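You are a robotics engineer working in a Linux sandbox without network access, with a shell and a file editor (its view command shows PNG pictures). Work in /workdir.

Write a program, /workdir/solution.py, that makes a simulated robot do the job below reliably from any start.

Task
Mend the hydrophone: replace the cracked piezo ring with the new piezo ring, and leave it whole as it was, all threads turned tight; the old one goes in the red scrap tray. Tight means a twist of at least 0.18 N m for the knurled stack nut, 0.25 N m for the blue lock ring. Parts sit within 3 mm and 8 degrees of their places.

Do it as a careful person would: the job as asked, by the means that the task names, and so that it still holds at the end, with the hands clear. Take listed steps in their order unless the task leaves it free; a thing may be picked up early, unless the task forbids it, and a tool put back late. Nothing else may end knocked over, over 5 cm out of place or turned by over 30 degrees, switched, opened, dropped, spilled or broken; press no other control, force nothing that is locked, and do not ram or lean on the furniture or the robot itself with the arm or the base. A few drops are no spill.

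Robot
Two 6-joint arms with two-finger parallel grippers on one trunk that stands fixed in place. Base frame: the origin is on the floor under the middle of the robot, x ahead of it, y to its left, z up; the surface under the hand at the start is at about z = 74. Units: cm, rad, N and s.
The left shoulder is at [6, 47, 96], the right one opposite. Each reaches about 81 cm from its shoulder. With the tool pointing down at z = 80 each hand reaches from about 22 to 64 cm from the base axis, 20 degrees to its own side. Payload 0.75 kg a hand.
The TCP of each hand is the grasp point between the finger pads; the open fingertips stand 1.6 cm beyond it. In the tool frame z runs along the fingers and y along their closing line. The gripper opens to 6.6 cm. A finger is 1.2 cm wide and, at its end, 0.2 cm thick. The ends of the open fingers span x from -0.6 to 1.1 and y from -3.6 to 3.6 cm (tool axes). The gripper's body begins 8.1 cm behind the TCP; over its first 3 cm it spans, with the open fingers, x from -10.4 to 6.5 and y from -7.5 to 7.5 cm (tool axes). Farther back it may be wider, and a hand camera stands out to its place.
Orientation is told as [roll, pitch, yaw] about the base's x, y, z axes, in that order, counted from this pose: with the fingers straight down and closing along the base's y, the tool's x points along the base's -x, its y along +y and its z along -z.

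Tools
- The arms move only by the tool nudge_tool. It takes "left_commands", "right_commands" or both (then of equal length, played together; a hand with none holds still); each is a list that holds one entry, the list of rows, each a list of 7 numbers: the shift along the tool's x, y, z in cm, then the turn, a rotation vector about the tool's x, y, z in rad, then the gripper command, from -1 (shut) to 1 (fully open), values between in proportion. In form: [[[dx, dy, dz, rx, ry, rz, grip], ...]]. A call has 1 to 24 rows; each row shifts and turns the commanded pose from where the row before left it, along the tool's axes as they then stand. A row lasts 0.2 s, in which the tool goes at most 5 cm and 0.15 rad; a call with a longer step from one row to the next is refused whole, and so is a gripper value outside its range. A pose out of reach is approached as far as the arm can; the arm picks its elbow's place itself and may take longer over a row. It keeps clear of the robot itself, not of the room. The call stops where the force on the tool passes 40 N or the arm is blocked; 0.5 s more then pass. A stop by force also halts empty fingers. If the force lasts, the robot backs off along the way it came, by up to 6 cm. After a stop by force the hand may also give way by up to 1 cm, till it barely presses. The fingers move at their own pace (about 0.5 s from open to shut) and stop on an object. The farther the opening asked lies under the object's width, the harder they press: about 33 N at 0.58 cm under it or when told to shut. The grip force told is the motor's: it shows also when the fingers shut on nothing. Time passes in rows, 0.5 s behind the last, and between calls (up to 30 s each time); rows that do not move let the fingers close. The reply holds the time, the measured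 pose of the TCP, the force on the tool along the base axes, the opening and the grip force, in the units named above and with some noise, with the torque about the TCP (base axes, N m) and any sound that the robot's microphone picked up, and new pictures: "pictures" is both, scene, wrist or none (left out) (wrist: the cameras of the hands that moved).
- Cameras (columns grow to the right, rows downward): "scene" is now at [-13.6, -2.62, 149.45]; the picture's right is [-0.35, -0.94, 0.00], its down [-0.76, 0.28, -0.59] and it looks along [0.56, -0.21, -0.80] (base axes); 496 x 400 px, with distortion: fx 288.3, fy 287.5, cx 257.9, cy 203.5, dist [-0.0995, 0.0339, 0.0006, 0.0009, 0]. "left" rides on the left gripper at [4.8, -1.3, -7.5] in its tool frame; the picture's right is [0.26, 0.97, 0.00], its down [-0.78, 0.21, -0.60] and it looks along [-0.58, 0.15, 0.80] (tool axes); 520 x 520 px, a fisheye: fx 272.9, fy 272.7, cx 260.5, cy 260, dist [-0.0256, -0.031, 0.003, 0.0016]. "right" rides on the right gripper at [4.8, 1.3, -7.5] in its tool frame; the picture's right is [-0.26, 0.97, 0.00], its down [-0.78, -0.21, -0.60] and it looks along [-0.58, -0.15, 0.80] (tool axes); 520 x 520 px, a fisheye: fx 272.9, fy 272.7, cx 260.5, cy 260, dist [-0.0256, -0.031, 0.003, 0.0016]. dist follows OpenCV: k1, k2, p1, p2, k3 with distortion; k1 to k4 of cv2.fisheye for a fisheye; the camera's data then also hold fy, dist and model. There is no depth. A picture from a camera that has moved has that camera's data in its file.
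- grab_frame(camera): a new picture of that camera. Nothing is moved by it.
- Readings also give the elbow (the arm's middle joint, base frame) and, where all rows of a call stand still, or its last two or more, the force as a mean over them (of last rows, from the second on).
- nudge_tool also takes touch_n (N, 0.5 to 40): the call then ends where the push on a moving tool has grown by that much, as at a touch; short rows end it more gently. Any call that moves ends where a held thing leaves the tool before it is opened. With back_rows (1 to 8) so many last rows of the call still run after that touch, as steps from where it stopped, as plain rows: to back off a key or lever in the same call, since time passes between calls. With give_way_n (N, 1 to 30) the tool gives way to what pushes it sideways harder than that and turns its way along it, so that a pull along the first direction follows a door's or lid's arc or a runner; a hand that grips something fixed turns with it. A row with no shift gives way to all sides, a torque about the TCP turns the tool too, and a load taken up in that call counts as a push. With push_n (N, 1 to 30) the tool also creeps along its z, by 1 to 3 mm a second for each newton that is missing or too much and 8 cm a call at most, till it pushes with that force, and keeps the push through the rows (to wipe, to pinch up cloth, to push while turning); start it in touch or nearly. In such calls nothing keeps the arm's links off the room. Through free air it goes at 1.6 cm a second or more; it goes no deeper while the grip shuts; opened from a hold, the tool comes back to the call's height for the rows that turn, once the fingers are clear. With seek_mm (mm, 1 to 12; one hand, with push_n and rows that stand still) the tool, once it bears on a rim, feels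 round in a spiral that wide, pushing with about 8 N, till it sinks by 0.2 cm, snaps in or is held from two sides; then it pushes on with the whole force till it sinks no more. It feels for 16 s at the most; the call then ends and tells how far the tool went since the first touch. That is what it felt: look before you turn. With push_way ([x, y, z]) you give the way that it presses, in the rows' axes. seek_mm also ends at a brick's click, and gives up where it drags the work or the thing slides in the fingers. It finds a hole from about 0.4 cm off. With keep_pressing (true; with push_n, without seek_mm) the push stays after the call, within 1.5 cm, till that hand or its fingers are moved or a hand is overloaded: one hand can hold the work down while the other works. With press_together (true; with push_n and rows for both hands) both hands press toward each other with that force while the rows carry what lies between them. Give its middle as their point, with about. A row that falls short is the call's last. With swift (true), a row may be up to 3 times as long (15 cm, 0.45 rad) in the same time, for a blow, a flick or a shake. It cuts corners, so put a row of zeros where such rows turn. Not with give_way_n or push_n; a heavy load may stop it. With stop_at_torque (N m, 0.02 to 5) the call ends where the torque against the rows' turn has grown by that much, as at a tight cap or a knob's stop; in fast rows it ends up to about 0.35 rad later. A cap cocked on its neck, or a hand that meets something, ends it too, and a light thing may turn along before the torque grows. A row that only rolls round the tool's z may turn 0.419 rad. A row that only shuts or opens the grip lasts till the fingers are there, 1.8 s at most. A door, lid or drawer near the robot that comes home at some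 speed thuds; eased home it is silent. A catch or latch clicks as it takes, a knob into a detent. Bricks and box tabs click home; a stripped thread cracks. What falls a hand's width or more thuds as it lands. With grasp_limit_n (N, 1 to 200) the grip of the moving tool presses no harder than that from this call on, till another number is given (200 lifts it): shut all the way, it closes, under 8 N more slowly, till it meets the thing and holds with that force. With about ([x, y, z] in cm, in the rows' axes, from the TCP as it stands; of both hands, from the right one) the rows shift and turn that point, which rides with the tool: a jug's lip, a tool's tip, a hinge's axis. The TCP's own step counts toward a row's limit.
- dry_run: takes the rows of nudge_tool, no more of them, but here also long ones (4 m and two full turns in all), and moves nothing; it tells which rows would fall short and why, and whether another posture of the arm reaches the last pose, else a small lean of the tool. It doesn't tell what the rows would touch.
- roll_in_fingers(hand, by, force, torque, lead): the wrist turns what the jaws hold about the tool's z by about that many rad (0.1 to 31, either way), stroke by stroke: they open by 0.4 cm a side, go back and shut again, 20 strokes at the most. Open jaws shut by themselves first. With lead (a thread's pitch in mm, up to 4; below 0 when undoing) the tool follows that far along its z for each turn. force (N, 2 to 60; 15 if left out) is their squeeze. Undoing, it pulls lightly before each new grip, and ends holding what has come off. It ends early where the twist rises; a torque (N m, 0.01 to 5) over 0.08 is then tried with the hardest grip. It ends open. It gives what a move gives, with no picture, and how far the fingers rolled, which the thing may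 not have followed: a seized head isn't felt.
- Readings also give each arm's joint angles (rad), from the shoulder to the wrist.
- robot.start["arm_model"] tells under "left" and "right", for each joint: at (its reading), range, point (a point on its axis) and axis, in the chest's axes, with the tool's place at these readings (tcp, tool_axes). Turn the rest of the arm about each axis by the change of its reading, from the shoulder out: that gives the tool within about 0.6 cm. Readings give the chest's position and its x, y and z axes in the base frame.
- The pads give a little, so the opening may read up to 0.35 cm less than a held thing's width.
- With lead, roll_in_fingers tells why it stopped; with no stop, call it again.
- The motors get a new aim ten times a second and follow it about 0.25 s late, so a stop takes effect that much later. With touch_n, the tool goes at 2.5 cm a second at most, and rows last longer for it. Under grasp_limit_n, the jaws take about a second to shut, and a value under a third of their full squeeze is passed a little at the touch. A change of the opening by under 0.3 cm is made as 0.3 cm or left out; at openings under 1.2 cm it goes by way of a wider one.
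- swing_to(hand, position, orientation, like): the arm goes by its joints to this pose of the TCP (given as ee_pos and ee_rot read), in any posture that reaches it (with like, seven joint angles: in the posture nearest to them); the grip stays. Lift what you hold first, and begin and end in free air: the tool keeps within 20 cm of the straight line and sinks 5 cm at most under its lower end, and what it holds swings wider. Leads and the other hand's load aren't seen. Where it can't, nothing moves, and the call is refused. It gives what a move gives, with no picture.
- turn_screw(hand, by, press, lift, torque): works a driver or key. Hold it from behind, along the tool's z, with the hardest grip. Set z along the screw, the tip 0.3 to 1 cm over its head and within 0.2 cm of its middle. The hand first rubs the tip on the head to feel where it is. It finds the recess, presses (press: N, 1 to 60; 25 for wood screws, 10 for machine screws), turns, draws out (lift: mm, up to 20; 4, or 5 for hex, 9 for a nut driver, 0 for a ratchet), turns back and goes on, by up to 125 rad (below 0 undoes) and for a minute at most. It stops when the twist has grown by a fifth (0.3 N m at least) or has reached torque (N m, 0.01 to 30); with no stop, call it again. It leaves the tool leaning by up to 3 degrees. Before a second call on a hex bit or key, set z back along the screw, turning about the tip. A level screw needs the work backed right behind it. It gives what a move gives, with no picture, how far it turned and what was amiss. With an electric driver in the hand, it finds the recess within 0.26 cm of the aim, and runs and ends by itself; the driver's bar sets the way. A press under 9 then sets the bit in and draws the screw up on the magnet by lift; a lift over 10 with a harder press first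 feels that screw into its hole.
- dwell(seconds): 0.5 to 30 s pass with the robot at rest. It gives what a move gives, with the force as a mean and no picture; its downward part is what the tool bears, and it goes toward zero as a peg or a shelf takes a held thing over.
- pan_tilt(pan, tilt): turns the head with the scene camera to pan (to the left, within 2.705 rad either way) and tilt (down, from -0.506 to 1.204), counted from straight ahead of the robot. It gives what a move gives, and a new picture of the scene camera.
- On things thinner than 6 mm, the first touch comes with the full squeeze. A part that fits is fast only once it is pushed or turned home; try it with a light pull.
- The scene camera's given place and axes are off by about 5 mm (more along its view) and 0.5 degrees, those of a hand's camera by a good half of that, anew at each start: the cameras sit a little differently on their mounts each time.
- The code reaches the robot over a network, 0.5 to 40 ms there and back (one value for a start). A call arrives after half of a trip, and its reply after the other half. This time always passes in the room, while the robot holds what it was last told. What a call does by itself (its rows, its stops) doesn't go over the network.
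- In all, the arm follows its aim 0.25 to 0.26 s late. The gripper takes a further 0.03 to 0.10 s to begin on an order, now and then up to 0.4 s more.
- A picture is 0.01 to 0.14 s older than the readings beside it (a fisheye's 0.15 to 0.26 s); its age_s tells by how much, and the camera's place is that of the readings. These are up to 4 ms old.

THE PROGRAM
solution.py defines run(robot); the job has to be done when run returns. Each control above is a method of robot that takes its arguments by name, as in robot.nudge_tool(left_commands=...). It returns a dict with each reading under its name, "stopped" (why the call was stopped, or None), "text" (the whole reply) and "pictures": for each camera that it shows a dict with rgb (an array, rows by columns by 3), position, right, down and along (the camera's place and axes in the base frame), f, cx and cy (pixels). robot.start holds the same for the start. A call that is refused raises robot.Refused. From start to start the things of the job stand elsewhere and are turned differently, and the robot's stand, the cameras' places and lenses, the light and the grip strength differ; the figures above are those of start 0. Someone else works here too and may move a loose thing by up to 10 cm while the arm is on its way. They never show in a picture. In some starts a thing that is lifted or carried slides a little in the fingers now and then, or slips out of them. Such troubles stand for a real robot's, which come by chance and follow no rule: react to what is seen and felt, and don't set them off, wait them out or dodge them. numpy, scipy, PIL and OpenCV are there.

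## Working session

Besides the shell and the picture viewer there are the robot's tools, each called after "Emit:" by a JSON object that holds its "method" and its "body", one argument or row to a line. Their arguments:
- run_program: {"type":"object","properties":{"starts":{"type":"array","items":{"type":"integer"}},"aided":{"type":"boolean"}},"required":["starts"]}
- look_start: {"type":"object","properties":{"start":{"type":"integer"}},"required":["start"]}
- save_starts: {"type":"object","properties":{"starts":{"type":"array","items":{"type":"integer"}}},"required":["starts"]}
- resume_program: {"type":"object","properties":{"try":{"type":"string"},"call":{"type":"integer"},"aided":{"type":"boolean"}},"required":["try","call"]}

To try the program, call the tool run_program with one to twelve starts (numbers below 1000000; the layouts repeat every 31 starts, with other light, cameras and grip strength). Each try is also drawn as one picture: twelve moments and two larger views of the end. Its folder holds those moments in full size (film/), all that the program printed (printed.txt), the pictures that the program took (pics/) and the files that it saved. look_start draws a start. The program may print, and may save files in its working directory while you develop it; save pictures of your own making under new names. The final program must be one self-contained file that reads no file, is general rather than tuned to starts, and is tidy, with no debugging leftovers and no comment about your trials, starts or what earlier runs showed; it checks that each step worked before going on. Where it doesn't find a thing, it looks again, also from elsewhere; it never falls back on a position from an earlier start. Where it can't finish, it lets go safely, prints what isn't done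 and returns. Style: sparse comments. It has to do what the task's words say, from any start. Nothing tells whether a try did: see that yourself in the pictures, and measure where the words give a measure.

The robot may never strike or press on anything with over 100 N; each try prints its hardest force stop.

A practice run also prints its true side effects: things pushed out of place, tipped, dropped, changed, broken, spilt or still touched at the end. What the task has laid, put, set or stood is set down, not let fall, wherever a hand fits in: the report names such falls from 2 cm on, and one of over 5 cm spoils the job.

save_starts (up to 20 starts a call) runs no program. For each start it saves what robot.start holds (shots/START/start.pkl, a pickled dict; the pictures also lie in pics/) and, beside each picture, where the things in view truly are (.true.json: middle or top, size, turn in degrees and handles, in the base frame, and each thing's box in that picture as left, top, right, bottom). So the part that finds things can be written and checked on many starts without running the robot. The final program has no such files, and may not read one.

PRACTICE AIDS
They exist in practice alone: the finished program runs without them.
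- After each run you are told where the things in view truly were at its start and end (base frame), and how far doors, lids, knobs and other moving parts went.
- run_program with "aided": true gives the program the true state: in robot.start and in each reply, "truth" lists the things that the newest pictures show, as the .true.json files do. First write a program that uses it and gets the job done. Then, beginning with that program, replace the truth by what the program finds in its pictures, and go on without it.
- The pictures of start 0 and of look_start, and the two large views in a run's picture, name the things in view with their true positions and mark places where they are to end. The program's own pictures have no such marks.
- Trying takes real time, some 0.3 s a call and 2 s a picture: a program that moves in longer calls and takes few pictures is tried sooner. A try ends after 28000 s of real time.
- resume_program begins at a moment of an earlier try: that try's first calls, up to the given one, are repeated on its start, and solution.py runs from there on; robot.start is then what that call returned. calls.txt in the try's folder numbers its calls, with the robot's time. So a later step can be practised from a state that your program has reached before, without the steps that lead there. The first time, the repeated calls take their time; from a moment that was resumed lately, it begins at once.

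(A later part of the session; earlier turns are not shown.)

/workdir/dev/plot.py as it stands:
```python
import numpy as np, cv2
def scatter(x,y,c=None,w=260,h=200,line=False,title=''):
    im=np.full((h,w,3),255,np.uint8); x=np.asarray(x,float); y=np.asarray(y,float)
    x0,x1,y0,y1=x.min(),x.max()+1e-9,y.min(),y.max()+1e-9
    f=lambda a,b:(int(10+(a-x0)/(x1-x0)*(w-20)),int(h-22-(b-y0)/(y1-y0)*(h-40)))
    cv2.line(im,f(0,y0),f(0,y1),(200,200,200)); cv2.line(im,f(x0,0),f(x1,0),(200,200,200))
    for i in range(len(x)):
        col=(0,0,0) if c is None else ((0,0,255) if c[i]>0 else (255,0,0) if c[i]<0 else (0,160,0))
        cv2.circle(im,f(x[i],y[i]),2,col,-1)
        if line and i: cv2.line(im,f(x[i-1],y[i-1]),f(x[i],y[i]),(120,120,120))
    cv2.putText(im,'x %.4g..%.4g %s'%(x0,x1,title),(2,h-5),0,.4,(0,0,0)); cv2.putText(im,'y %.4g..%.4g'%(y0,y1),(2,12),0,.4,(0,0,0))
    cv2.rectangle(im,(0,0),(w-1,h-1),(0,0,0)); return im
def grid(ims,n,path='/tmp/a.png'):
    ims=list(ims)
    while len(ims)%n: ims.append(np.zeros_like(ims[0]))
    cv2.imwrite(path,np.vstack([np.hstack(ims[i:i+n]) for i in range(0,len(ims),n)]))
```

```bash
cd /workdir; cat dev/wrap.py; cat dev/mock.py; cat /tmp/sub.py; cat dev/lib.py dev/fits.py
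```

```text
import pickle, time, traceback, sys, os, io
np.set_printoptions(precision=2, suppress=True, linewidth=220)
T0 = time.time()
DBG = open('dbg.txt', 'w')
def dbg(*a): __import__('builtins').print(*a, file=DBG, flush=True)
class Logged:
    def __init__(s, robot, base=0):
        s._r = robot; s.start = robot.start; s.Refused = robot.Refused; s.log = [('start', {}, robot.start)]; s.base = base; s.truth = {}
    @property
    def n(s): return s.base + len(s.log) - 1
    def __getattr__(s, name):
        f = getattr(s._r, name)
        def g(**kw):
            t0 = time.time(); r = f(**kw); r['wall'] = time.time() - t0; s.log.append((name, kw, r)); s.truth.update(truths(r))
            if r.get('stopped') or r.get('heard'): dbg('   !! #%d' % s.n, str(r.get('stopped')).replace('; the commanded pose is now the measured one', ''), r.get('heard'))
            return r
        return g
    def save(s): pickle.dump(s.log, open('log.pkl', 'wb'))
def truths(r): return {t['name'] + ('*' if t['name'] == 'piezo ring' and t['centre'][2] > 78 else ''): t for t in r.get('truth', []) if 'centre' in t}
def tr(r, *keys):
    return '; '.join('%s %s y%d t%d' % (n.split()[-1] if 'piezo' not in n else n[:7], t['centre'], t['yaw'], t['tilt']) for n, t in truths(r).items() if any(k in n for k in keys or ('hydrophone b', 'hydrophone c', 'lock', 'cage', 'nut', 'insul', 'electr', 'piezo r')))
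def show(a, tag=''):
    dbg('  ', tag, '#%d' % a.link.robot.n, a.side[0], a.p, 'yaw %.0f' % np.degrees(bearing(-a.R[:, 0])), 'F', a.reading('wrist_force'), 'T', a.reading('ft_torque'), 'w', a.width)
VIEWS = []; FITS = []; JOB = []
def hook(owner, name, after):
    f = owner[name] if isinstance(owner, dict) else getattr(owner, name)
    def g(*a, **k):
        r = f(*a, **k); after(r, *a, **k); return r
    if isinstance(owner, dict): owner[name] = g
    else: setattr(owner, name, g)
def light(v):
    v = copy(v); del v.image; return v
def _fit(r, view, shape, foot, *a):
    if r is None: r = Fit(foot, UP, 0.)
    FITS.append((light(view), shape, r, getattr(view, 'n', JOB[0].link.robot.n)))
    dbg('     fit #%d' % FITS[-1][3], 'h%.1f' % shape.top, r.foot, 'tilt', np.degrees(r.axis[:2]).round(1) if r.axis[2] > .5 else 'SIDE %.0f' % np.degrees(bearing(r.axis)), 's %.2f' % r.score)
def _look(v, a): v.n = a.link.robot.n; v.side = a.side; v.truth = truths(a.link.reply); VIEWS.append(light(v))
hook(globals(), 'locate', _fit); hook(globals(), 'locate_toppled', _fit); hook(Arm, 'look', _look)
hook(globals(), 'fit_mount', lambda r, a, v: dbg('   mount %.2f' % a.mount_score, a.side, a.eye))
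hook(globals(), 'fit_joints', lambda r, a: dbg('   joints', a.side, r[0], r[1].round(1), np.degrees(a.offset)))
hook(globals(), 'find_gland', lambda r, *a: dbg('   gland', r and round(np.degrees(r)), tr(JOB[0].link.reply, 'body')))
hook(globals(), 'find_tray', lambda r, *a: dbg('   tray', r, tr(JOB[0].link.reply, 'tray')))
hook(globals(), 'find_strays', lambda r, *a: dbg('   strays', *r[:4]))
hook(globals(), 'make_plan', lambda r, *a: dbg('   plan', r.worker.side, r.station, round(np.degrees(r.heading)), r.margin, 'via', r.route[1], 'spots', *[p[:2] for p in r.spots]))
_print = print
def print(*a, **k):
    _print(*a, **k)
    if not k: dbg('PRINT', *a)
hook(Arm, 'grip', lambda r, a, *k: show(a, 'grip' if r else 'GRIP FAILED'))
class Pk(pickle.Pickler):
    def persistent_id(s, o):
        if isinstance(o, Link): return 'link'
        for n in ('CAP', 'CAGE', 'NUT_THREAD', 'RING_THREAD'):
            if o is globals()[n]: return n
        if type(o) in (Shape, Mat, Tray, Plan): return (type(o).__name__, *o)
        if type(o) in (Arm, Part, Kinematics, Job): return None
    def reducer_override(s, o):
        if type(o) in (Arm, Part, Kinematics, Job): return (dict, ((('__class', type(o).__name__), ('__dict', o.__dict__)),))
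        return NotImplemented
def thaw(o, seen):
    if id(o) in seen: return seen[id(o)]
    if isinstance(o, dict) and '__class' in o:
        x = seen[id(o)] = object.__new__(globals()[o['__class']]); x.__dict__.update({k: thaw(v, seen) for k, v in o['__dict'].items()}); return x
    if type(o) is tuple: return tuple(thaw(v, seen) for v in o)
    if type(o) is list: return [thaw(v, seen) for v in o]
    if isinstance(o, Plan): return Plan(*[thaw(v, seen) for v in o])
    return o
def checkpoint(job, name):
    r = job.link.robot; job.t = job.link.reply['t']; job.n = r.n; job.step = name; [a.motors for a in job.arms]
    Pk(open('ck_%d.pkl' % r.n, 'wb')).dump(job); dbg('== %s done #%d t=%.0f real %.0f calls %.0f' % (name, r.n, job.t, time.time() - T0, sum(x[2].get('wall', 0) for x in r.log)), tr({'truth': list(r.truth.values())}, 'body'))
def begin(robot):
    if robot.start['t'] == 0:
        JOB.append(Job(Logged(robot))); return JOB[0]
    import glob
    for f in sorted(glob.glob('/workdir/runs/*/ck_*.pkl'), key=os.path.getmtime)[::-1]:
        link = Link(Logged(robot)); u = pickle.Unpickler(open(f, 'rb'))
        u.persistent_load = lambda i: link if i == 'link' else globals()[i] if isinstance(i, str) else globals()[i[0]](*i[1:])
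        job = thaw(u.load(), {})
        if abs(job.t - robot.start['t']) < 0.3 and all(norm(a.kin.forward(a.solved[1])[0] - a.read_pose()[0]) < 0.3 for a in job.arms):
            link.robot.base = job.n; dbg('resumed', f, job.step); JOB.append(job); return job
    raise Exception('no checkpoint')
def finish(job):
    job.link.robot.save()
    light = lambda v: {k: x for k, x in v.__dict__.items() if k != 'image'}
    pickle.dump(([light(v) for v in VIEWS], [(light(v), tuple(s), tuple(f), n) for v, s, f, n in FITS]), open('views.pkl', 'wb'))
def steps(robot, table, first=id):
    job = begin(robot); first(job); names = [n for n, _ in table]; t0 = time.time()
    try:
        for name, f in table[names.index(job.step) + 1 if hasattr(job, 'step') else 0:]:
            f(job); checkpoint(job, name)
    except Exception:
        dbg(traceback.format_exc()); print(traceback.format_exc()[-200:]); checkpoint(job, getattr(job, 'step', None))
    finally:
        finish(job); dbg('real %.0f s' % (time.time() - t0))
"""Kinematic stand-in for the simulator: checks planning, reach, code paths and hand clearances."""
from lib import *
import lib, time, traceback
G = lib.__dict__
NAMES = [p.name for p in hydrophone()]
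class Refused(Exception): pass
class Thing:
    def __init__(s, part, foot=None): s.name, s.shape, s.h, s.w, s.seat, s.thread, s.r = part.name, part.shape, part.height, part.width, part.seat, part.thread, part.radius; s.foot, s.u, s.fast = foot, 0., True
class World:
    Refused = Refused
    def __init__(s, S, body, gland, ring, tray, seed, drops=0., moves=0.):
        s.S, s.rng, s.drops, s.moves = S, np.random.default_rng(seed), drops, moves
        s.body, s.gland, s.tray = at(body, TABLE), gland, tray; s.home = s.body.copy()
        s.stack = [Thing(p) for p in hydrophone()]; s.new = Thing(piezo('new piezo ring', None), at(ring, TABLE)); s.lying = [s.new]
        s.cracked = s.stack[2 * (seed % 2)]; s.t = 0.; s.n = 0; s.notes = {}; s.touch = 0
        s.K = {a: Kinematics(S, a) for a in ('left', 'right')}; s.q = {a: joints(s.K[a], S, a) for a in s.K}
        s.cmd = {a: readpose(S, a) for a in s.K}; s.w = {a: 6.6 for a in s.K}; s.held = {a: None for a in s.K}; s.F = {a: 0. for a in s.K}; s.T = dict(s.F)
        s.mat = find_mat(View(S['pictures']['scene'])) or Mat(24, -36, 20); s.start = s.reply(None, {c: S['pictures'][c] for c in S['pictures']}); s.start['arm_model'] = S['arm_model']
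    def note(s, key, v):
        if round(float(v), 2) < s.notes.get(key, (9, 0))[0]: s.notes[key] = (round(float(v), 2), s.n, '>'.join([f.name for f in traceback.extract_stack() if '/src' in f.filename and f.name not in ('run', 'attempt', 'open_up', 'close_up', 'send', 'call', 'follow')][-5:]) if v < -.25 else '')
    def pad(s, a): return s.K[a].forward(s.q[a])
    def reply(s, stopped, pics=None):
        r = {'t': s.t, 'stopped': stopped, 'text': '', 'pictures': pics or {}, 'chest axes': s.S['chest axes'], 'chest position': s.S['chest position']}
        for a, K in s.K.items():
            p, R = s.pad(a); full = np.zeros(7); full[K.used] = s.q[a]
            r.update({a + '_ee_pos': p - R @ PAD, a + '_ee_rot': Rotation.from_matrix(R @ DOWN.T).as_euler('xyz'), a + '_joint angles': full, a + '_grip_width': s.w[a], a + '_wrist_force': [0, 0, s.F[a]], a + '_ft_torque': [0, 0, s.T[a]]})
        return r
    def foot(s, x): return s.body + (x.seat + (x.u * x.thread.pitch if x.thread is NUT_THREAD else 0)) * UP if x in s.stack else x.foot
    def pan_tilt(s, **k): s.t += 2; return s.reply(None, {'scene': s.S['pictures']['scene']})
    def shut(s, a):
        p, R = s.pad(a); top = s.stack[-1] if s.stack else None
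        if gap(p, s.body + 3.5 * heading(s.gland)) < 1.1 and p[2] < 76.5: s.held[a], s.w[a] = 'gland', 1.5; return
        if top and top.shape is CAGE and gap(p, s.body) < 1 and 78 < p[2] < 80.3: s.held[a], s.w[a] = 'ring', 5.6; s.rel = s.body - p; return
        if gap(p, s.body) < 1 and 77 < p[2] < 78.1: s.held[a], s.w[a] = 'body', 5.1; s.rel = s.body - p; return
        for x in s.lying + s.stack[-1:]:
            f = s.foot(x)
            if gap(p, f) < .8 and f[2] - .1 < p[2] < f[2] + x.h:
                s.held[a], s.w[a], x.hang, x.foot = x, x.w, (f - p) @ R, f
                if x in s.lying: s.lying.remove(x)
                elif not x.thread is NUT_THREAD: s.stack.remove(x); x.fast = x.shape is CAP or (x.thread and x.u < x.thread.turns)
                if not x.thread and x.shape is not CAP or f[2] < 75: x.fast = False
                return
        s.w[a] = 0.
    def level(s): return (s.stack[-1].seat + s.stack[-1].h) if s.stack else 5.5
    def release(s, a, fall=False):
        x, s.held[a] = s.held[a], None
        if not isinstance(x, Thing) or x in s.stack: return
        if gap(x.foot, s.body) < .4:
            x.seat = 4.8 if x.h > 2 else s.level(); s.stack.append(x)
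            if x.thread and not x.fast: x.u = x.thread.turns
        else:
            if not fall: s.note('fall', -(x.foot[2] - TABLE))
            x.foot = at(x.foot + (s.rng.normal(0, 2.5, 3) if fall else 0), TABLE + .4 * (clearance(at(x.foot, TABLE)[None], 0, [tray_block(s.tray)]) <= 0)); s.lying.append(x)
            s.apart(x)
    def apart(s, x):
        for _ in range(6):
            for c, r in [(y.foot, y.r) for y in s.lying if y is not x] + [(s.body, 2.6)] + [(s.body + 3.4 * heading(s.gland), .8)] * (x.h > 1.2):
                if gap(x.foot, c) < r + x.r: x.foot = at(c, x.foot[2]) + (r + x.r + .02) * unit((x.foot - c) * [1, 1, 0])
    def nudge_tool(s, pictures=None, stop_at_torque=None, swift=False, grasp_limit_n=None, **k):
        (key, (rows,)), = k.items(); a = key.split('_')[0]; o = 'left' if a == 'right' else 'right'; stopped = None; s.n += 1; t0 = s.t
        assert 1 <= len(rows) <= 24
        for row in rows:
            assert norm(row[:3]) <= (15 if swift else 5) and norm(row[3:6]) <= (.45 if swift else .15), row
            s.t += .2; want = (row[6] + 1) * 3.3
            if want < .1 and s.held[a] is None and s.w[a] > 0: s.shut(a)
            elif want > s.w[a] or s.held[a] is None: s.release(a); s.w[a] = want
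            P, R = s.cmd[a]; P, R = P + R @ row[:3], R @ rotation(row[3:6]); s.cmd[a] = P, R
            p0, R0 = s.pad(a); qc = s.K[a].inverse(P + R @ PAD, R, s.q[a])[0] - SAG; p, R = s.K[a].forward(np.clip(s.q[a], qc - PLAY, qc + PLAY)); x = s.held[a]; dyaw = rotvec(R @ R0.T)[2]; z = p[2]; s.T[a] = -.1 * np.sign(dyaw) if abs(dyaw) > .005 else s.T[a]
            th = s.stack[-1] if x == 'ring' and s.held[o] == 'gland' else x if isinstance(x, Thing) and x.thread is NUT_THREAD else None
            if th is not None and th not in s.stack and gap(th.foot, s.body) < .4 and th.foot[2] < TABLE + 10.8 and dyaw < -.05: th.seat, th.u = s.level(), th.thread.turns - .001; s.stack.append(th)
            if th in s.stack:
                th.u += dyaw / TURN; p[2] = p0[2]; th.fast = True
                if th.u < 0: s.T[a] = .1 - th.u * TURN * 2; stopped = 'torque' if stop_at_torque and dyaw < 0 else None
                if th.u > th.thread.turns - .02:
                    th.u, th.fast = min(th.u, th.thread.turns), False
                    if th is x and z > p0[2] + .2: s.stack.remove(th); p[2] = z
            elif x in ('ring', 'body'): p[2] = p0[2]; s.body = at(p + s.rel, TABLE); s.gland += dyaw; [s.apart(y) for y in s.lying]; s.note('drag', clearance(np.array([s.body + 3.6 * heading(s.gland), s.body]), np.array([.6, 2.6]), [tray_block(s.tray)] + [post(y.foot, y.r, 75) for y in s.lying]))
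            elif x == 'gland': p = p0
            elif x is not None:
                f = p + R @ x.hang; over = gap(f, s.body) < .5
                floor = TABLE + ((4.8 if x.h > 2 else s.level() + .6 * (x.thread is not None)) if over else .4 * (clearance(at(f, TABLE)[None], 0, [tray_block(s.tray)]) <= 0))
                if x.shape is CAP and over and f[2] < floor - 1.5: x.fast = True
                if x.fast and f[2] > floor + (1.2 if x.shape is CAP else 99): x.fast = False
                p[2] += floor - f[2] if f[2] < floor or x.fast else 0
            s.F[a] = 12 * (p[2] - z)
            q, miss = s.K[a].inverse(p, R, s.q[a]); s.q[a] = q
            if miss > .05 or s.K[a].room(q) < 0: s.note('reach', min(-miss, s.K[a].room(q)))
            c, r = hand_balls(p, R, s.w[a]); s.note('room', clearance(c, r, surroundings(s.mat, 62)))
            c2, r2 = hand_balls(*s.pad(o), s.w[o]); s.note('hands', (norm(c[:, None] - c2, axis=-1) - r[:, None] - r2).min())
            things = [post(y.foot, y.r, TABLE + y.h) for y in s.lying if gap(y.foot, p) > 1.2] + tray_walls(s.tray)
            top = s.stack[-1] if s.stack else None; whole = [post(s.body, 2.6, 78.8), post(s.body, 2.1 if top and top.h > 2 else 1.4, TABLE + (top.seat + top.h if top and top.h > 2 else 10.9))]
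            if gap(p, s.body) > 1 and not (p[2] < 80 and gap(p, s.body + 3.3 * heading(s.gland)) < 4): things += whole
            s.note('parts', clearance(c, r, things))
            if isinstance(x, Thing):
                x.foot = p + R @ x.hang
                if gap(x.foot, s.body) > 1: s.note('load', clearance((x.foot + (x.r - .6 * (x.shape is CAGE)) * UP)[None], x.r, things + hand_blocks(*s.pad(o), s.w[o])))
                if x not in s.stack and x.foot[2] > 77 and s.rng.random() < s.drops: s.release(a, True); s.w[a] = 0.; stopped = 'left the tool'
            elif x is None and s.rng.random() < s.moves:
                y = min(s.lying, key=lambda y: gap(y.foot, p), default=None)
                for _ in range(20 * (y is not None and 3 < gap(y.foot, p) < 15)):
                    f = y.foot + s.rng.uniform(4, 10) * heading(s.rng.uniform(0, 7))
                    if over_mat(s.mat, f, 2) and clearance(f[None], y.r, [tray_block(s.tray)] + body_blocks(s.body) + [post(z.foot, z.r, 80) for z in s.lying if z is not y]) > 1: y.foot = f; s.moves = 0; break
            if stopped: s.cmd[a] = p - R @ PAD, R; break
        s.t += .5; s.touch += (s.t - t0) * any(s.held.values())
        return s.reply(stopped, {a: s.S['pictures'][a]} if pictures else None)
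def install(W):
    def locate(view, shape, foot, side, rise=.4, tilt=0.):
        if shape is WHOLE: c = [W.body] if len(W.stack) == 7 else []
        elif shape.top == 4.8: c = [W.body]
        else: c = [W.foot(x) for x in W.lying + W.stack[-1:] + [h for h in W.held.values() if isinstance(h, Thing)] if x.shape == shape]
        c = [f for f in c if gap(f, foot) < 1.4 * side and abs(f[2] - foot[2]) < rise + .5 and view.sees(f + shape.top * UP + shape.rims[0][0] * np.array([heading(a) for a in range(12)])).mean() > .35]
        return Fit(c[0].copy(), UP, .8) if c else None
    G.update(locate=locate, fit_mount=lambda a, v: setattr(a, 'mount_score', 1), find_mat=lambda v: W.mat, find_cage=lambda v, m: W.body.copy(), find_gland=lambda v, f: W.gland % TURN,
             find_tray=lambda v, m: W.tray if v.sees(W.tray.middle[None])[0] else None,
             find_strays=lambda v, m, known, white: [at(x.foot, TABLE) for x in W.lying if v.sees(x.foot[None] + UP)[0] and clearance(np.linspace(x.foot + .8 * UP, v.p, 120), 0, known) > .5])
    def cracked(j):
        try: ORIG(j)
        except Trouble as t:
            if 'alike' not in str(t): raise
        return j.stack[W.stack.index(W.cracked)]
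    Assembly.find_cracked = cracked
ORIG = Assembly.find_cracked
def layout(s):
    d = {t['name']: t for f in sorted(glob.glob(f'/workdir/shots/{s}/pics/*.true.json')) for t in (lambda T: T if isinstance(T, list) else T.get('things', T))(json.load(open(f))) if 'centre' in t}
    if 'red scrap tray' not in d: d['red scrap tray'] = {'centre': {3: (60.1, -5.8), 11: (62.6, 7.5)}[s % 31], 'yaw': {3: 135, 11: -8}[s % 31]}
    return d['yellow guard cage']['centre'], rad(d['hydrophone body']['yaw'] + 90), d['piezo ring']['centre'], Tray(at(d['red scrap tray']['centre'], TABLE), rad(d['red scrap tray']['yaw']))
def near(p): return min(gap(p, (6, 47)), gap(p, (6, -47)))
def shuffled(seed):
    r = np.random.default_rng(seed); S = start(seed % 20); mat = find_mat(View(S['pictures']['scene']))
    while True:
        f = lambda a, b, m: np.array([r.uniform(a, b), r.uniform(mat.right + m, mat.left - m), TABLE])
        body, ring, tray = f(36, 54, 8), f(31, 63, 2), Tray(f(35, 59, 7), r.uniform(-.5, .5))
        if clearance(body[None], 0, [tray_block(tray)]) > 5 and clearance(ring[None], 0, [tray_block(tray)]) > 4.5 and gap(body, ring) > 9 and abs(body[1]) < 23 and (seed < 200 or near(body) < 60 and near(ring) < 69.5 and near(tray.middle) < 69.5): return S, body, r.uniform(-1.3, 1.5), ring, tray
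def one(s, drops=0., moves=0., loud=False):
    S, *L = (start(s), *layout(s)) if s < 100 else shuffled(s)
    W = World(S, *L, s, drops, moves); install(W); out = []; G['print'] = lambda *a: out.append(' '.join(map(str, a))); t0 = time.time()
    try: G['run'](W)
    except Exception: out.append(traceback.format_exc()[-900:])
    ok = len(W.stack) == 7 and W.new in W.stack and W.cracked in W.lying and clearance(at(W.cracked.foot, TABLE)[None], 0, [tray_block(W.tray)]) <= 0 and all(x.u < -.005 for x in W.stack if x.thread)
    print(s, 'OK ' if ok else 'BAD', 't=%.0f n=%d cpu %.0f' % (W.t, W.n, time.time() - t0), 'back %.1f' % gap(W.body, W.home), {k: v for k, v in W.notes.items() if v[0] < {'fall': -.6, 'hands': .5, 'reach': 0}.get(k, .1)}, *[o.replace('Trying again', 'TA') for i, o in enumerate(out) if 'mended' not in o and 'Not done' not in o and o not in out[:i]], flush=True)
    return W
if __name__ == '__main__':
    for s in eval(sys.argv[1]): one(s, *map(float, sys.argv[2:]))
def path(f): return '/workdir/' + f if '/' in f else '/workdir/src/' + f + '.py'
def sub(f, a, b, n=1):
    f = path(f); s = open(f).read(); assert s.count(a) == n, (f, a, s.count(a)); open(f, 'w').write(s.replace(a, b))
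def between(f, a, b, new):
    f = path(f); s = open(f).read(); i = s.index(a); j = s.index(b, i); open(f, 'w').write(s[:i] + new + s[j:])
import sys, pickle, glob, json, os
sys.path.insert(0,'/workdir/dev')
for f in sorted(glob.glob(os.environ.get('SRC', '/workdir/src') + '/*.py')): exec(compile(open(f).read(), f, 'exec'))
from plot import grid, scatter
np.set_printoptions(precision=3, suppress=True, linewidth=200)
def load(run): return pickle.load(open(f'/workdir/runs/{run}/log.pkl','rb'))
def start(s): return pickle.load(open(f'/workdir/shots/{s}/start.pkl','rb'))
def readpose(r,side): return np.array(r[side+'_ee_pos'],float), Rotation.from_euler('xyz', r[side+'_ee_rot']).as_matrix() @ DOWN
def shots(run):
    last=None
    for i,(n,k,r) in enumerate(load(run)):
        if 'left_ee_pos' in r: last=r
        for c,p in r.get('pictures',{}).items():
            if c!='scene': yield i,c,p,last,r,n
def crop(v,uv,marks=(),size=400,pad=25,gamma=.7):
    lo=np.maximum(uv.min(0)-pad,0); hi=uv.max(0)+pad; s=int(min(max(hi-lo),v.rgb.shape[0])); c=(lo+hi)/2; o=np.clip((c-s/2).astype(int),0,np.array(v.rgb.shape[1::-1])-s)
    im=(255*(v.rgb[o[1]:o[1]+s,o[0]:o[0]+s,::-1]/255.)**gamma).astype(np.uint8); k=size/s
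    im=cv2.resize(im,(size,size),interpolation=cv2.INTER_CUBIC)
    for pts,col in marks:
        for q in pts: cv2.circle(im,tuple((((q-o+.5)*k-.5)*16).astype(int).tolist()),16,col,-1,cv2.LINE_AA,4)
    return im
MOUNT0={'right':(np.array([4.82,1.26,-7.41]),rotation([-0.448,-0.583,1.759])),'left':(np.array([4.8,-1.3,-7.37]),rotation([-0.544,-0.419,1.265]))}
OFF1={'left':rad([-1.0, 0.233, 0.096, 2.776, -0.297, -2.022]),'right':rad([0.065, 0.422, -0.251, 0.06, -0.443, 0.433])}
def joints(K,r,side): p,R=readpose(r,side); return K.inverse(p+R@PAD,R,np.array(r[side+'_joint angles'])[K.used])[0]
def posed(K,pic,r,side,off,m=np.zeros(6)):
    v=View(pic); v.q=joints(K,r,side); P,R=K.forward(v.q+off); v.p=P+R@(MOUNT0[side][0]+m[:3]); v.R=R@MOUNT0[side][1]@rotation(m[3:]); v.hand=(P,R,r[side+'_grip_width']); return v
def truths(r): return {t['name']:t for t in r.get('truth',[]) if 'centre' in t}
def draw(v,shape,f,size=400,text='',pad=14):
    P,T=outline(shape,f.foot,f.axis,v); uv=v.project(P@upright(f.axis).T+f.foot) if len(P) else v.project(f.foot)[None]
    im=crop(v,uv,[(uv,(0,0,255))],size,pad); cv2.putText(im,text+' %.2f'%f.score,(2,14),0,.5,(0,0,0),3); cv2.putText(im,text+' %.2f'%f.score,(2,14),0,.5,(0,255,255)); return im
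def views(run):
    V,F=pickle.load(open(f'/workdir/runs/{run}/views.pkl','rb')); out=[]
    for d in V:
        v=object.__new__(View); v.__dict__.update(d); v.image=cv2.GaussianBlur(v.rgb.astype(np.float32),(0,0),.7); out.append(v)
    return out
from lib import *
def loadv(run):
    V,F=pickle.load(open(f'/workdir/runs/{run}/views.pkl','rb'))
    def mk(d):
        v=object.__new__(View); v.__dict__.update(d); v.image=cv2.GaussianBlur(v.rgb.astype(np.float32),(0,0),.7); return v
    return [mk(v) for v in V],[(mk(v),Shape(*s),Fit(*f),n) for v,s,f,n in F]
if __name__=='__main__':
    V,F=loadv(sys.argv[1]); sel=eval(sys.argv[2]) if len(sys.argv)>2 else range(len(F)); size=int(sys.argv[4]) if len(sys.argv)>4 else 260
    F=[F[i]+(i,) for i in sel if i<len(F)]
    grid([cv2.rotate(draw(v,s,f,size,'%d #%d'%(i,n)),cv2.ROTATE_180) if 0 else draw(v,s,f,size,'%d #%d'%(i,n)) for v,s,f,n,i in F],int(sys.argv[3]) if len(sys.argv)>3 else 6)
```

```bash
cd /workdir/dev; cat t3.py; timeout 500 python t3.py 2>&1 | cut -c1-220 | tail -40; grep -h "DROPPED\|LIES" ../runs/039_start4[36]/dbg.txt | cut -c1-260; cat t5.py
```

```text
from fits import *
import re
for d in sorted(glob.glob('/workdir/runs/03[789]*')+glob.glob('/workdir/runs/040*')):
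    if not os.path.exists(d+'/log.pkl'): continue
    txt=open(d+'/dbg.txt').read()
    if 'resumed' in txt or d.endswith(('039_start43','039_start46')): continue
    ev=[(int(m.group(1))) for m in re.finditer(r'!! #(\d+) [^\n]*left the tool',txt)]
    if not ev: continue
    L=pickle.load(open(d+'/log.pkl','rb'))
    for n in ev:
        side='left' if 'left_commands' in L[n][1] else 'right'; p=np.array(L[n][2][side+'_ee_pos'])
        prev=L[n-1][2][side+'_ee_pos']; w=L[n-1][2][side+'_grip_width']
        seen={}
        for k in range(n+1,min(n+16,len(L))):
            for t in L[k][2].get('truth',[]):
                if 'centre' in t and any(x in t['name'] for x in ('piezo ring','nut','insul','electr','phone cap','cage')) and gap(t['centre'],p)<12 and t['centre'][2]<86: seen.setdefault((t['name'].split()[-1],round(t['centre'][2])),(t['centre'],t['tilt']))
        print(d[14:],n,'from',prev,'at',p,'w',w,[(k[0],*v) for k,v in seen.items() if v[0][2]<78.5 or v[1]>5 or abs(v[0][2]-85.1)<.2])
038_start2 79 from [31.57, -1.96, 75.88] at [31.79 -2.45 90.71] w 2.74 [('ring', [33.2, -3.9, 74.7], 0)]
038_start2 295 from [45.05, 8.61, 84.84] at [45.06  8.6  88.08] w 2.72 [('cage', [49.8, 18.8, 77.9], 0), ('cap', [42.5, 18.6, 77.5], 0)]
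038_start2 347 from [33.75, 25.55, 75.65] at [33.43 25.89 90.28] w 2.66 [('ring', [28.2, 30.6, 74.7], 180), ('electrode', [30.4, 22.2, 74.4], 0), ('insulator', [36.5, 21.2, 74.5], 0), ('nut', [32.6, 17.4, 74.4], 0), ('ca
038_start2 384 from [30.66, 21.57, 75.95] at [34.37 17.54 90.51] w 2.69 [('electrode', [31.8, 22.1, 74.4], 0), ('insulator', [36.5, 21.2, 74.5], 0), ('nut', [32.6, 17.4, 74.4], 0), ('cap', [42.5, 18.6, 77.5], 0), ('ring'
038_start2 486 from [45.29, 9.4, 86.04] at [45.3   9.49 86.07] w 2.38 [('ring', [45.5, 9.9, 80.2], 180), ('cage', [49.8, 18.8, 77.9], 0), ('cap', [42.5, 18.6, 77.5], 0)]
038_start2 506 from [45.31, 9.94, 86.13] at [45.32 10.06 86.16] w 2.38 [('ring', [45.4, 10.0, 80.2], 180), ('cage', [49.8, 18.8, 77.9], 0), ('cap', [42.5, 18.6, 77.5], 0)]
038_start2 537 from [45.91, 10.75, 85.96] at [45.86 10.92 86.03] w 2.38 []
038_start6 204 from [35.81, -1.95, 88.17] at [41.62 -8.31 90.26] w 2.43 [('cage', [49.2, -14.0, 77.9], 0), ('nut', [39.9, -6.9, 74.4], 0)]
038_start7 421 from [48.13, -19.59, 81.93] at [37.34 -4.41 96.46] w 4.2 [('cage', [42.4, -9.8, 77.9], 0)]
039_start1 269 from [39.94, -18.89, 75.96] at [ 39.95 -18.01  90.58] w 2.7 [('ring', [39.9, -9.4, 74.7], 0), ('insulator', [43.4, -28.4, 74.5], 0), ('cage', [49.5, -18.7, 77.9], 0), ('nut', [43.4, -22.3, 74.4], 0)]
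039_start14 177 from [40.65, 0.47, 77.35] at [40.79  0.66 77.37] w 1.1 []
039_start14 363 from [38.88, -7.04, 90.51] at [39.12 -7.07 85.48] w 6.6 []
039_start18 85 from [41.97, -12.94, 80.23] at [ 42.54 -13.44  80.17] w 6.6 []
039_start18 337 from [42.42, -13.96, 86.08] at [ 43.04 -14.23  86.02] w 2.4 [('cage', [47.7, -20.0, 77.9], 0), ('cap', [42.9, -24.8, 77.5], 0)]
039_start2 231 from [44.97, -8.1, 87.62] at [38.34 -9.48 90.6 ] w 2.69 [('ring', [30.5, -2.9, 74.7], 0), ('electrode', [38.5, -12.7, 74.4], 0), ('ring', [32.8, -7.6, 76.4], 0)]
040_start1 192 from [44.32, -8.6, 88.58] at [ 44.33 -12.43  90.56] w 2.4 [('cage', [49.8, -18.3, 77.9], 0), ('nut', [44.7, -8.7, 85.1], 0), ('insulator', [44.6, -8.7, 85.0], 0)]
040_start18 275 from [36.98, -27.29, 76.23] at [ 36.95 -27.17  86.86] w 2.62 [('ring', [37.6, -28.5, 74.7], 0), ('insulator', [47.8, -29.7, 74.5], 0), ('nut', [34.2, -19.7, 74.4], 0), ('cap', [42.9, -24.7, 77.5], 0)]
040_start33 226 from [44.99, -7.97, 82.6] at [45.34 -7.73 88.29] w 2.72 [('insulator', [34.4, -5.1, 74.5], 0), ('cage', [49.2, -18.7, 77.9], 0), ('nut', [36.7, -12.7, 74.4], 0)]
040_start33 521 from [29.65, -8.86, 76.38] at [29.96 -9.49 90.02] w 2.72 [('ring', [26.0, -7.1, 74.7], 180)]
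040_start5 264 from [35.06, -26.82, 75.92] at [ 35.07 -27.03  90.88] w 2.62 [('ring', [36.7, -33.5, 74.7], 180), ('insulator', [41.0, -17.3, 74.5], 0), ('nut', [44.8, -27.0, 74.4], 0)]
PRINT DROPPED black cap [ 48.47 -23.47  74.  ] [ 43.05 -15.72  93.56] [52.3, -20.6, 75.9] 90 ring [47.9, -13.8, 74.7] y49 t0
PRINT LIES black cap {'name': 'black hydrophone cap', 'centre': [52.3, -20.6, 75.9], 'size': [3.7, 3.7, 7.0], 'yaw': -64.0, 'tilt': 90, 'foot_top_z': [73.7, 78.0]}
PRINT DROPPED yellow cage [ 48.25 -13.8   74.  ] [ 46.15 -12.17  95.05] [46.5, -12.3, 77.9] 0 ring [46.5, -12.4, 74.7] y21 t0
PRINT LIES yellow cage {'name': 'yellow guard cage', 'centre': [46.5, -12.3, 77.9], 'size': [4.8, 4.8, 7.8], 'yaw': -80.0, 'tilt': 0, 'foot_top_z': [74.0, 81.8]}
PRINT DROPPED yellow cage [ 46.74 -12.37  74.  ] [ 46.14 -12.34  95.02] [46.6, -12.5, 77.9] 0 ring [46.6, -12.5, 74.7] y20 t0
PRINT LIES yellow cage {'name': 'yellow guard cage', 'centre': [46.6, -12.5, 77.9], 'size': [4.8, 4.8, 7.8], 'yaw': -75.0, 'tilt': 0, 'foot_top_z': [74.0, 81.8]}
PRINT DROPPED yellow cage [ 46.83 -12.45  74.  ] [ 46.13 -12.46  95.18] [46.9, -11.9, 77.9] 0 ring [46.8, -11.9, 74.7] y19 t0
PRINT LIES yellow cage {'name': 'yellow guard cage', 'centre': [46.9, -11.9, 77.9], 'size': [4.8, 4.8, 7.8], 'yaw': -74.0, 'tilt': 0, 'foot_top_z': [74.0, 81.8]}
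PRINT DROPPED yellow cage [ 47.11 -11.88  74.  ] [ 46.09 -12.26  95.  ] [47.2, -12.1, 77.9] 0 ring [47.2, -12.0, 74.7] y17 t0
PRINT LIES yellow cage {'name': 'yellow guard cage', 'centre': [47.2, -12.1, 77.9], 'size': [4.8, 4.8, 7.8], 'yaw': -75.0, 'tilt': 0, 'foot_top_z': [74.0, 81.8]}
PRINT DROPPED yellow cage [ 47.45 -12.07  74.  ] [ 45.69 -12.02  95.29] [46.5, -12.1, 77.9] 0 ring [46.4, -12.1, 74.7] y18 t0
PRINT LIES yellow cage {'name': 'yellow guard cage', 'centre': [46.5, -12.1, 77.9], 'size': [4.8, 4.8, 7.8], 'yaw': -73.0, 'tilt': 0, 'foot_top_z': [74.0, 81.8]}
PRINT DROPPED yellow cage [ 46.72 -12.08  74.  ] [ 46.11 -12.37  94.96] [47.6, -11.5, 77.9] 0 ring [47.7, -11.4, 74.7] y3 t0
PRINT LIES yellow cage {'name': 'yellow guard cage', 'centre': [47.6, -11.5, 77.9], 'size': [4.8, 4.8, 7.8], 'yaw': -89.0, 'tilt': 0, 'foot_top_z': [74.0, 81.8]}
PRINT DROPPED yellow cage [ 47.85 -11.45  74.  ] [ 46.13 -12.01  95.14] [46.6, -11.7, 77.9] 0 ring [46.5, -11.6, 74.7] y5 t0
PRINT LIES yellow cage {'name': 'yellow guard cage', 'centre': [46.6, -11.7, 77.9], 'size': [4.8, 4.8, 7.8], 'yaw': -87.0, 'tilt': 0, 'foot_top_z': [74.0, 81.8]}
PRINT DROPPED yellow cage [ 46.81 -11.66  74.  ] [ 45.87 -12.44  95.13] [46.6, -11.7, 77.9] 0 ring [46.5, -11.7, 74.7] y4 t0
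PRINT LIES yellow cage {'name': 'yellow guard cage', 'centre': [46.6, -11.7, 77.9], 'size': [4.8, 4.8, 7.8], 'yaw': -86.0, 'tilt': 0, 'foot_top_z': [74.0, 81.8]}
PRINT DROPPED yellow cage [ 46.84 -11.65  74.  ] [ 46.03 -12.4   95.06] [45.9, -12.4, 77.9] 0 ring [45.9, -12.5, 74.7] y2 t0
PRINT LIES yellow cage {'name': 'yellow guard cage', 'centre': [45.9, -12.4, 77.9], 'size': [4.8, 4.8, 7.8], 'yaw': -86.0, 'tilt': 0, 'foot_top_z': [74.0, 81.8]}
PRINT DROPPED yellow cage [ 46.17 -12.44  74.  ] [ 46.11 -12.19  95.19] [46.0, -12.2, 77.9] 0 ring [45.9, -12.3, 74.7] y21 t0
PRINT LIES yellow cage {'name': 'yellow guard cage', 'centre': [46.0, -12.2, 77.9], 'size': [4.8, 4.8, 7.8], 'yaw': -69.0, 'tilt': 0, 'foot_top_z': [74.0, 81.8]}
PRINT DROPPED yellow cage [ 46.3  -12.21  74.  ] [ 46.24 -12.23  95.39] [45.9, -12.4, 77.9] 0 ring [45.9, -12.4, 74.7] y21 t0
PRINT LIES yellow cage {'name': 'yellow guard cage', 'centre': [45.9, -12.4, 77.9], 'size': [4.8, 4.8, 7.8], 'yaw': -68.0, 'tilt': 0, 'foot_top_z': [74.0, 81.8]}
PRINT DROPPED yellow cage [ 46.12 -12.37  74.  ] [ 46.03 -12.45  95.03] [45.9, -12.5, 77.9] 0 ring [45.9, -12.5, 74.7] y20 t0
PRINT LIES yellow cage {'name': 'yellow guard cage', 'centre': [45.9, -12.5, 77.9], 'size': [4.8, 4.8, 7.8], 'yaw': -71.0, 'tilt': 0, 'foot_top_z': [74.0, 81.8]}
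PRINT DROPPED yellow cage [ 46.08 -12.52  74.  ] [ 46.   -11.93  95.09] [45.8, -12.6, 77.9] 0 ring [45.8, -12.6, 74.7] y18 t0
PRINT LIES yellow cage {'name': 'yellow guard cage', 'centre': [45.8, -12.6, 77.9], 'size': [4.8, 4.8, 7.8], 'yaw': -72.0, 'tilt': 0, 'foot_top_z': [74.0, 81.8]}
PRINT DROPPED yellow cage [ 46.08 -12.64  74.  ] [ 45.95 -12.34  95.34] [46.0, -12.7, 77.9] 0 ring [46.0, -12.6, 74.7] y20 t0
PRINT LIES yellow cage {'name': 'yellow guard cage', 'centre': [46.0, -12.7, 77.9], 'size': [4.8, 4.8, 7.8], 'yaw': -74.0, 'tilt': 0, 'foot_top_z': [74.0, 81.8]}
PRINT DROPPED yellow cage [ 46.27 -12.65  74.  ] [ 45.93 -12.05  95.12] [46.1, -12.6, 77.9] 0 ring [46.1, -12.7, 74.7] y18 t0
PRINT LIES yellow cage {'name': 'yellow guard cage', 'centre': [46.1, -12.6, 77.9], 'size': [4.8, 4.8, 7.8], 'yaw': -73.0, 'tilt': 0, 'foot_top_z': [74.0, 81.8]}
PRINT DROPPED yellow cage [ 46.35 -12.6   74.  ] [ 45.9  -12.24  94.99] [46.0, -12.9, 77.9] 0 ring [46.0, -12.8, 74.7] y17 t0
PRINT LIES yellow cage {'name': 'yellow guard cage', 'centre': [46.0, -12.9, 77.9], 'size': [4.8, 4.8, 7.8], 'yaw': -73.0, 'tilt': 0, 'foot_top_z': [74.0, 81.8]}
PRINT DROPPED yellow cage [ 46.2  -12.86  74.  ] [ 45.96 -12.14  94.92] [45.6, -12.8, 77.9] 0 ring [45.6, -12.8, 74.7] y20 t0
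PRINT LIES yellow cage {'name': 'yellow guard cage', 'centre': [45.6, -12.8, 77.9], 'size': [4.8, 4.8, 7.8], 'yaw': -73.0, 'tilt': 0, 'foot_top_z': [74.0, 81.8]}
PRINT DROPPED black cap [39.73 21.6  74.  ] [40.17 19.62 93.95] [39.8, 20.1, 77.5] 0 ring [48.3, 24.1, 74.7] y-15 t0
PRINT LIES black cap {'name': 'black hydrophone cap', 'centre': [39.8, 20.1, 77.5], 'size': [3.7, 3.7, 7.0], 'yaw': -124.0, 'tilt': 0, 'foot_top_z': [74.0, 81.0]}
PRINT DROPPED yellow cage [48.49 24.02 74.  ] [46.39 19.46 94.99] [48.0, 23.2, 77.9] 0 ring [48.1, 23.2, 74.7] y-34 t0
PRINT LIES yellow cage {'name': 'yellow guard cage', 'centre': [48.0, 23.2, 77.9], 'size': [4.8, 4.8, 7.8], 'yaw': -137.0, 'tilt': 0, 'foot_top_z': [74.0, 81.8]}
PRINT DROPPED black cap [40.03 20.11 74.  ] [40.23 19.97 93.27] [40.1, 19.9, 77.5] 0 ring [48.1, 23.2, 74.7] y-34 t0
PRINT LIES black cap {'name': 'black hydrophone cap', 'centre': [40.1, 19.9, 77.5], 'size': [3.7, 3.7, 7.0], 'yaw': -124.0, 'tilt': 0, 'foot_top_z': [74.0, 81.0]}
PRINT DROPPED yellow cage [48.19 23.13 74.  ] [46.31 19.75 95.  ] [47.1, 22.3, 77.9] 0 ring [47.2, 22.3, 74.7] y-35 t0
PRINT LIES yellow cage {'name': 'yellow guard cage', 'centre': [47.1, 22.3, 77.9], 'size': [4.8, 4.8, 7.8], 'yaw': -140.0, 'tilt': 0, 'foot_top_z': [74.0, 81.8]}
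PRINT DROPPED black cap [40.35 19.92 74.  ] [40.43 20.09 93.63] [40.2, 19.9, 77.5] 0 ring [47.2, 22.3, 74.7] y-35 t0
PRINT LIES black cap {'name': 'black hydrophone cap', 'centre': [40.2, 19.9, 77.5], 'size': [3.7, 3.7, 7.0], 'yaw': -124.0, 'tilt': 0, 'foot_top_z': [74.0, 81.0]}
PRINT DROPPED yellow cage [47.28 22.25 74.  ] [46.63 19.63 94.98] [48.0, 22.1, 77.9] 0 ring [48.0, 22.1, 74.7] y-32 t0
PRINT LIES yellow cage {'name': 'yellow guard cage', 'centre': [48.0, 22.1, 77.9], 'size': [4.8, 4.8, 7.8], 'yaw': -141.0, 'tilt': 0, 'foot_top_z': [74.0, 81.8]}
PRINT DROPPED black cap [40.43 19.88 74.  ] [40.26 20.08 93.64] [40.2, 19.7, 77.5] 0 ring [48.0, 22.1, 74.7] y-32 t0
PRINT LIES black cap {'name': 'black hydrophone cap', 'centre': [40.2, 19.7, 77.5], 'size': [3.7, 3.7, 7.0], 'yaw': -111.0, 'tilt': 0, 'foot_top_z': [74.0, 81.0]}
PRINT DROPPED yellow cage [48.18 22.07 74.  ] [46.49 19.64 95.18] [46.9, 20.4, 77.9] 0 ring [46.9, 20.4, 74.7] y-30 t0
PRINT LIES yellow cage {'name': 'yellow guard cage', 'centre': [46.9, 20.4, 77.9], 'size': [4.8, 4.8, 7.8], 'yaw': -142.0, 'tilt': 0, 'foot_top_z': [74.0, 81.8]}
PRINT DROPPED black cap [40.32 19.63 74.  ] [40.45 20.05 93.66] [40.4, 19.6, 77.5] 0 ring [46.9, 20.4, 74.7] y-30 t0
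PRINT LIES black cap {'name': 'black hydrophone cap', 'centre': [40.4, 19.6, 77.5], 'size': [3.7, 3.7, 7.0], 'yaw': -111.0, 'tilt': 0, 'foot_top_z': [74.0, 81.0]}
PRINT DROPPED yellow cage [47.03 20.34 74.  ] [46.69 19.59 94.73] [46.4, 20.0, 77.9] 0 ring [46.4, 20.0, 74.7] y-71 t0
PRINT LIES yellow cage {'name': 'yellow guard cage', 'centre': [46.4, 20.0, 77.9], 'size': [4.8, 4.8, 7.8], 'yaw': 178.0, 'tilt': 0, 'foot_top_z': [74.0, 81.8]}
PRINT DROPPED black cap [40.52 19.51 74.  ] [40.38 19.83 93.62] [40.6, 19.3, 77.5] 0 ring [46.4, 20.0, 74.7] y-71 t0
PRINT LIES black cap {'name': 'black hydrophone cap', 'centre': [40.6, 19.3, 77.5], 'size': [3.7, 3.7, 7.0], 'yaw': -119.0, 'tilt': 0, 'foot_top_z': [74.0, 81.0]}
PRINT DROPPED yellow cage [46.52 19.94 74.  ] [46.64 19.77 94.92] [46.5, 19.8, 77.9] 0 ring [46.5, 19.8, 74.7] y-70 t0
PRINT LIES yellow cage {'name': 'yellow guard cage', 'centre': [46.5, 19.8, 77.9], 'size': [4.8, 4.8, 7.8], 'yaw': 178.0, 'tilt': 0, 'foot_top_z': [74.0, 81.8]}
PRINT DROPPED black cap [40.71 19.21 74.  ] [40.21 20.19 93.65] [40.5, 19.4, 77.5] 0 ring [46.5, 19.8, 74.7] y-70 t0
PRINT LIES black cap {'name': 'black hydrophone cap', 'centre': [40.5, 19.4, 77.5], 'size': [3.7, 3.7, 7.0], 'yaw': -119.0, 'tilt': 0, 'foot_top_z': [74.0, 81.0]}
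PRINT DROPPED yellow cage [46.67 19.69 74.  ] [46.57 19.7  95.13] [46.3, 19.7, 77.9] 0 ring [46.4, 19.6, 74.7] y-70 t0
PRINT LIES yellow cage {'name': 'yellow guard cage', 'centre': [46.3, 19.7, 77.9], 'size': [4.8, 4.8, 7.8], 'yaw': 178.0, 'tilt': 0, 'foot_top_z': [74.0, 81.8]}
PRINT DROPPED black cap [40.57 19.31 74.  ] [40.2  20.34 93.68] [40.5, 19.3, 77.5] 0 ring [46.4, 19.6, 74.7] y-70 t0
PRINT LIES black cap {'name': 'black hydrophone cap', 'centre': [40.5, 19.3, 77.5], 'size': [3.7, 3.7, 7.0], 'yaw': -120.0, 'tilt': 0, 'foot_top_z': [74.0, 81.0]}
PRINT DROPPED yellow cage [46.5  19.58 74.  ] [46.56 19.73 95.1 ] [46.4, 19.6, 77.9] 0 ring [46.4, 19.6, 74.7] y-73 t0
PRINT LIES yellow cage {'name': 'yellow guard cage', 'centre': [46.4, 19.6, 77.9], 'size': [4.8, 4.8, 7.8], 'yaw': 176.0, 'tilt': 0, 'foot_top_z': [74.0, 81.8]}
PRINT DROPPED black cap [40.6  19.25 74.  ] [40.28 20.3  93.76] [40.3, 19.6, 77.5] 0 ring [46.4, 19.6, 74.7] y-73 t0
PRINT LIES black cap {'name': 'black hydrophone cap', 'centre': [40.3, 19.6, 77.5], 'size': [3.7, 3.7, 7.0], 'yaw': -120.0, 'tilt': 0, 'foot_top_z': [74.0, 81.0]}
PRINT DROPPED yellow cage [46.53 19.53 74.  ] [46.45 19.59 94.93] [46.2, 19.5, 77.9] 0 ring [46.2, 19.5, 74.7] y-71 t0
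PRINT LIES yellow cage {'name': 'yellow guard cage', 'centre': [46.2, 19.5, 77.9], 'size': [4.8, 4.8, 7.8], 'yaw': 179.0, 'tilt': 0, 'foot_top_z': [74.0, 81.8]}
from fits import *
import time
ims=[]; H={p.name:p for p in hydrophone()}
for run,key,part,a in [('039_start43','phone cap','black cap',0),('040_start1','nut','stack nut',480)]:
    V,F=loadv(run); k=0
    for v in V:
        T=[t for n,t in v.truth.items() if key in n and 60<t['tilt']<120]
        if T and v.n>a and gap(T[0]['centre'],v.p)<25 and v.sees(np.array([T[0]['centre']]))[0] and k<6:
            c=np.array(T[0]['centre']); s=H[part].shape; t0=time.time(); f=locate_toppled(v,s,c+[.5,-.4,0],2.); t1=time.time()-t0; g=locate(v,s,at(c,TABLE),2.,.8); k+=1
            print(run,v.n,c,T[0]['yaw'],'d %.0f'%gap(c,v.p),f and (f.foot+s.top/2*f.axis,round(np.degrees(bearing(f.axis))),round(f.score,2)),'upright',g and round(g.score,2),'%.1fs'%t1)
            if f: ims.append(draw(v,s,f,300,'%s #%d'%(run[9:],v.n)))
grid(ims,4)
```

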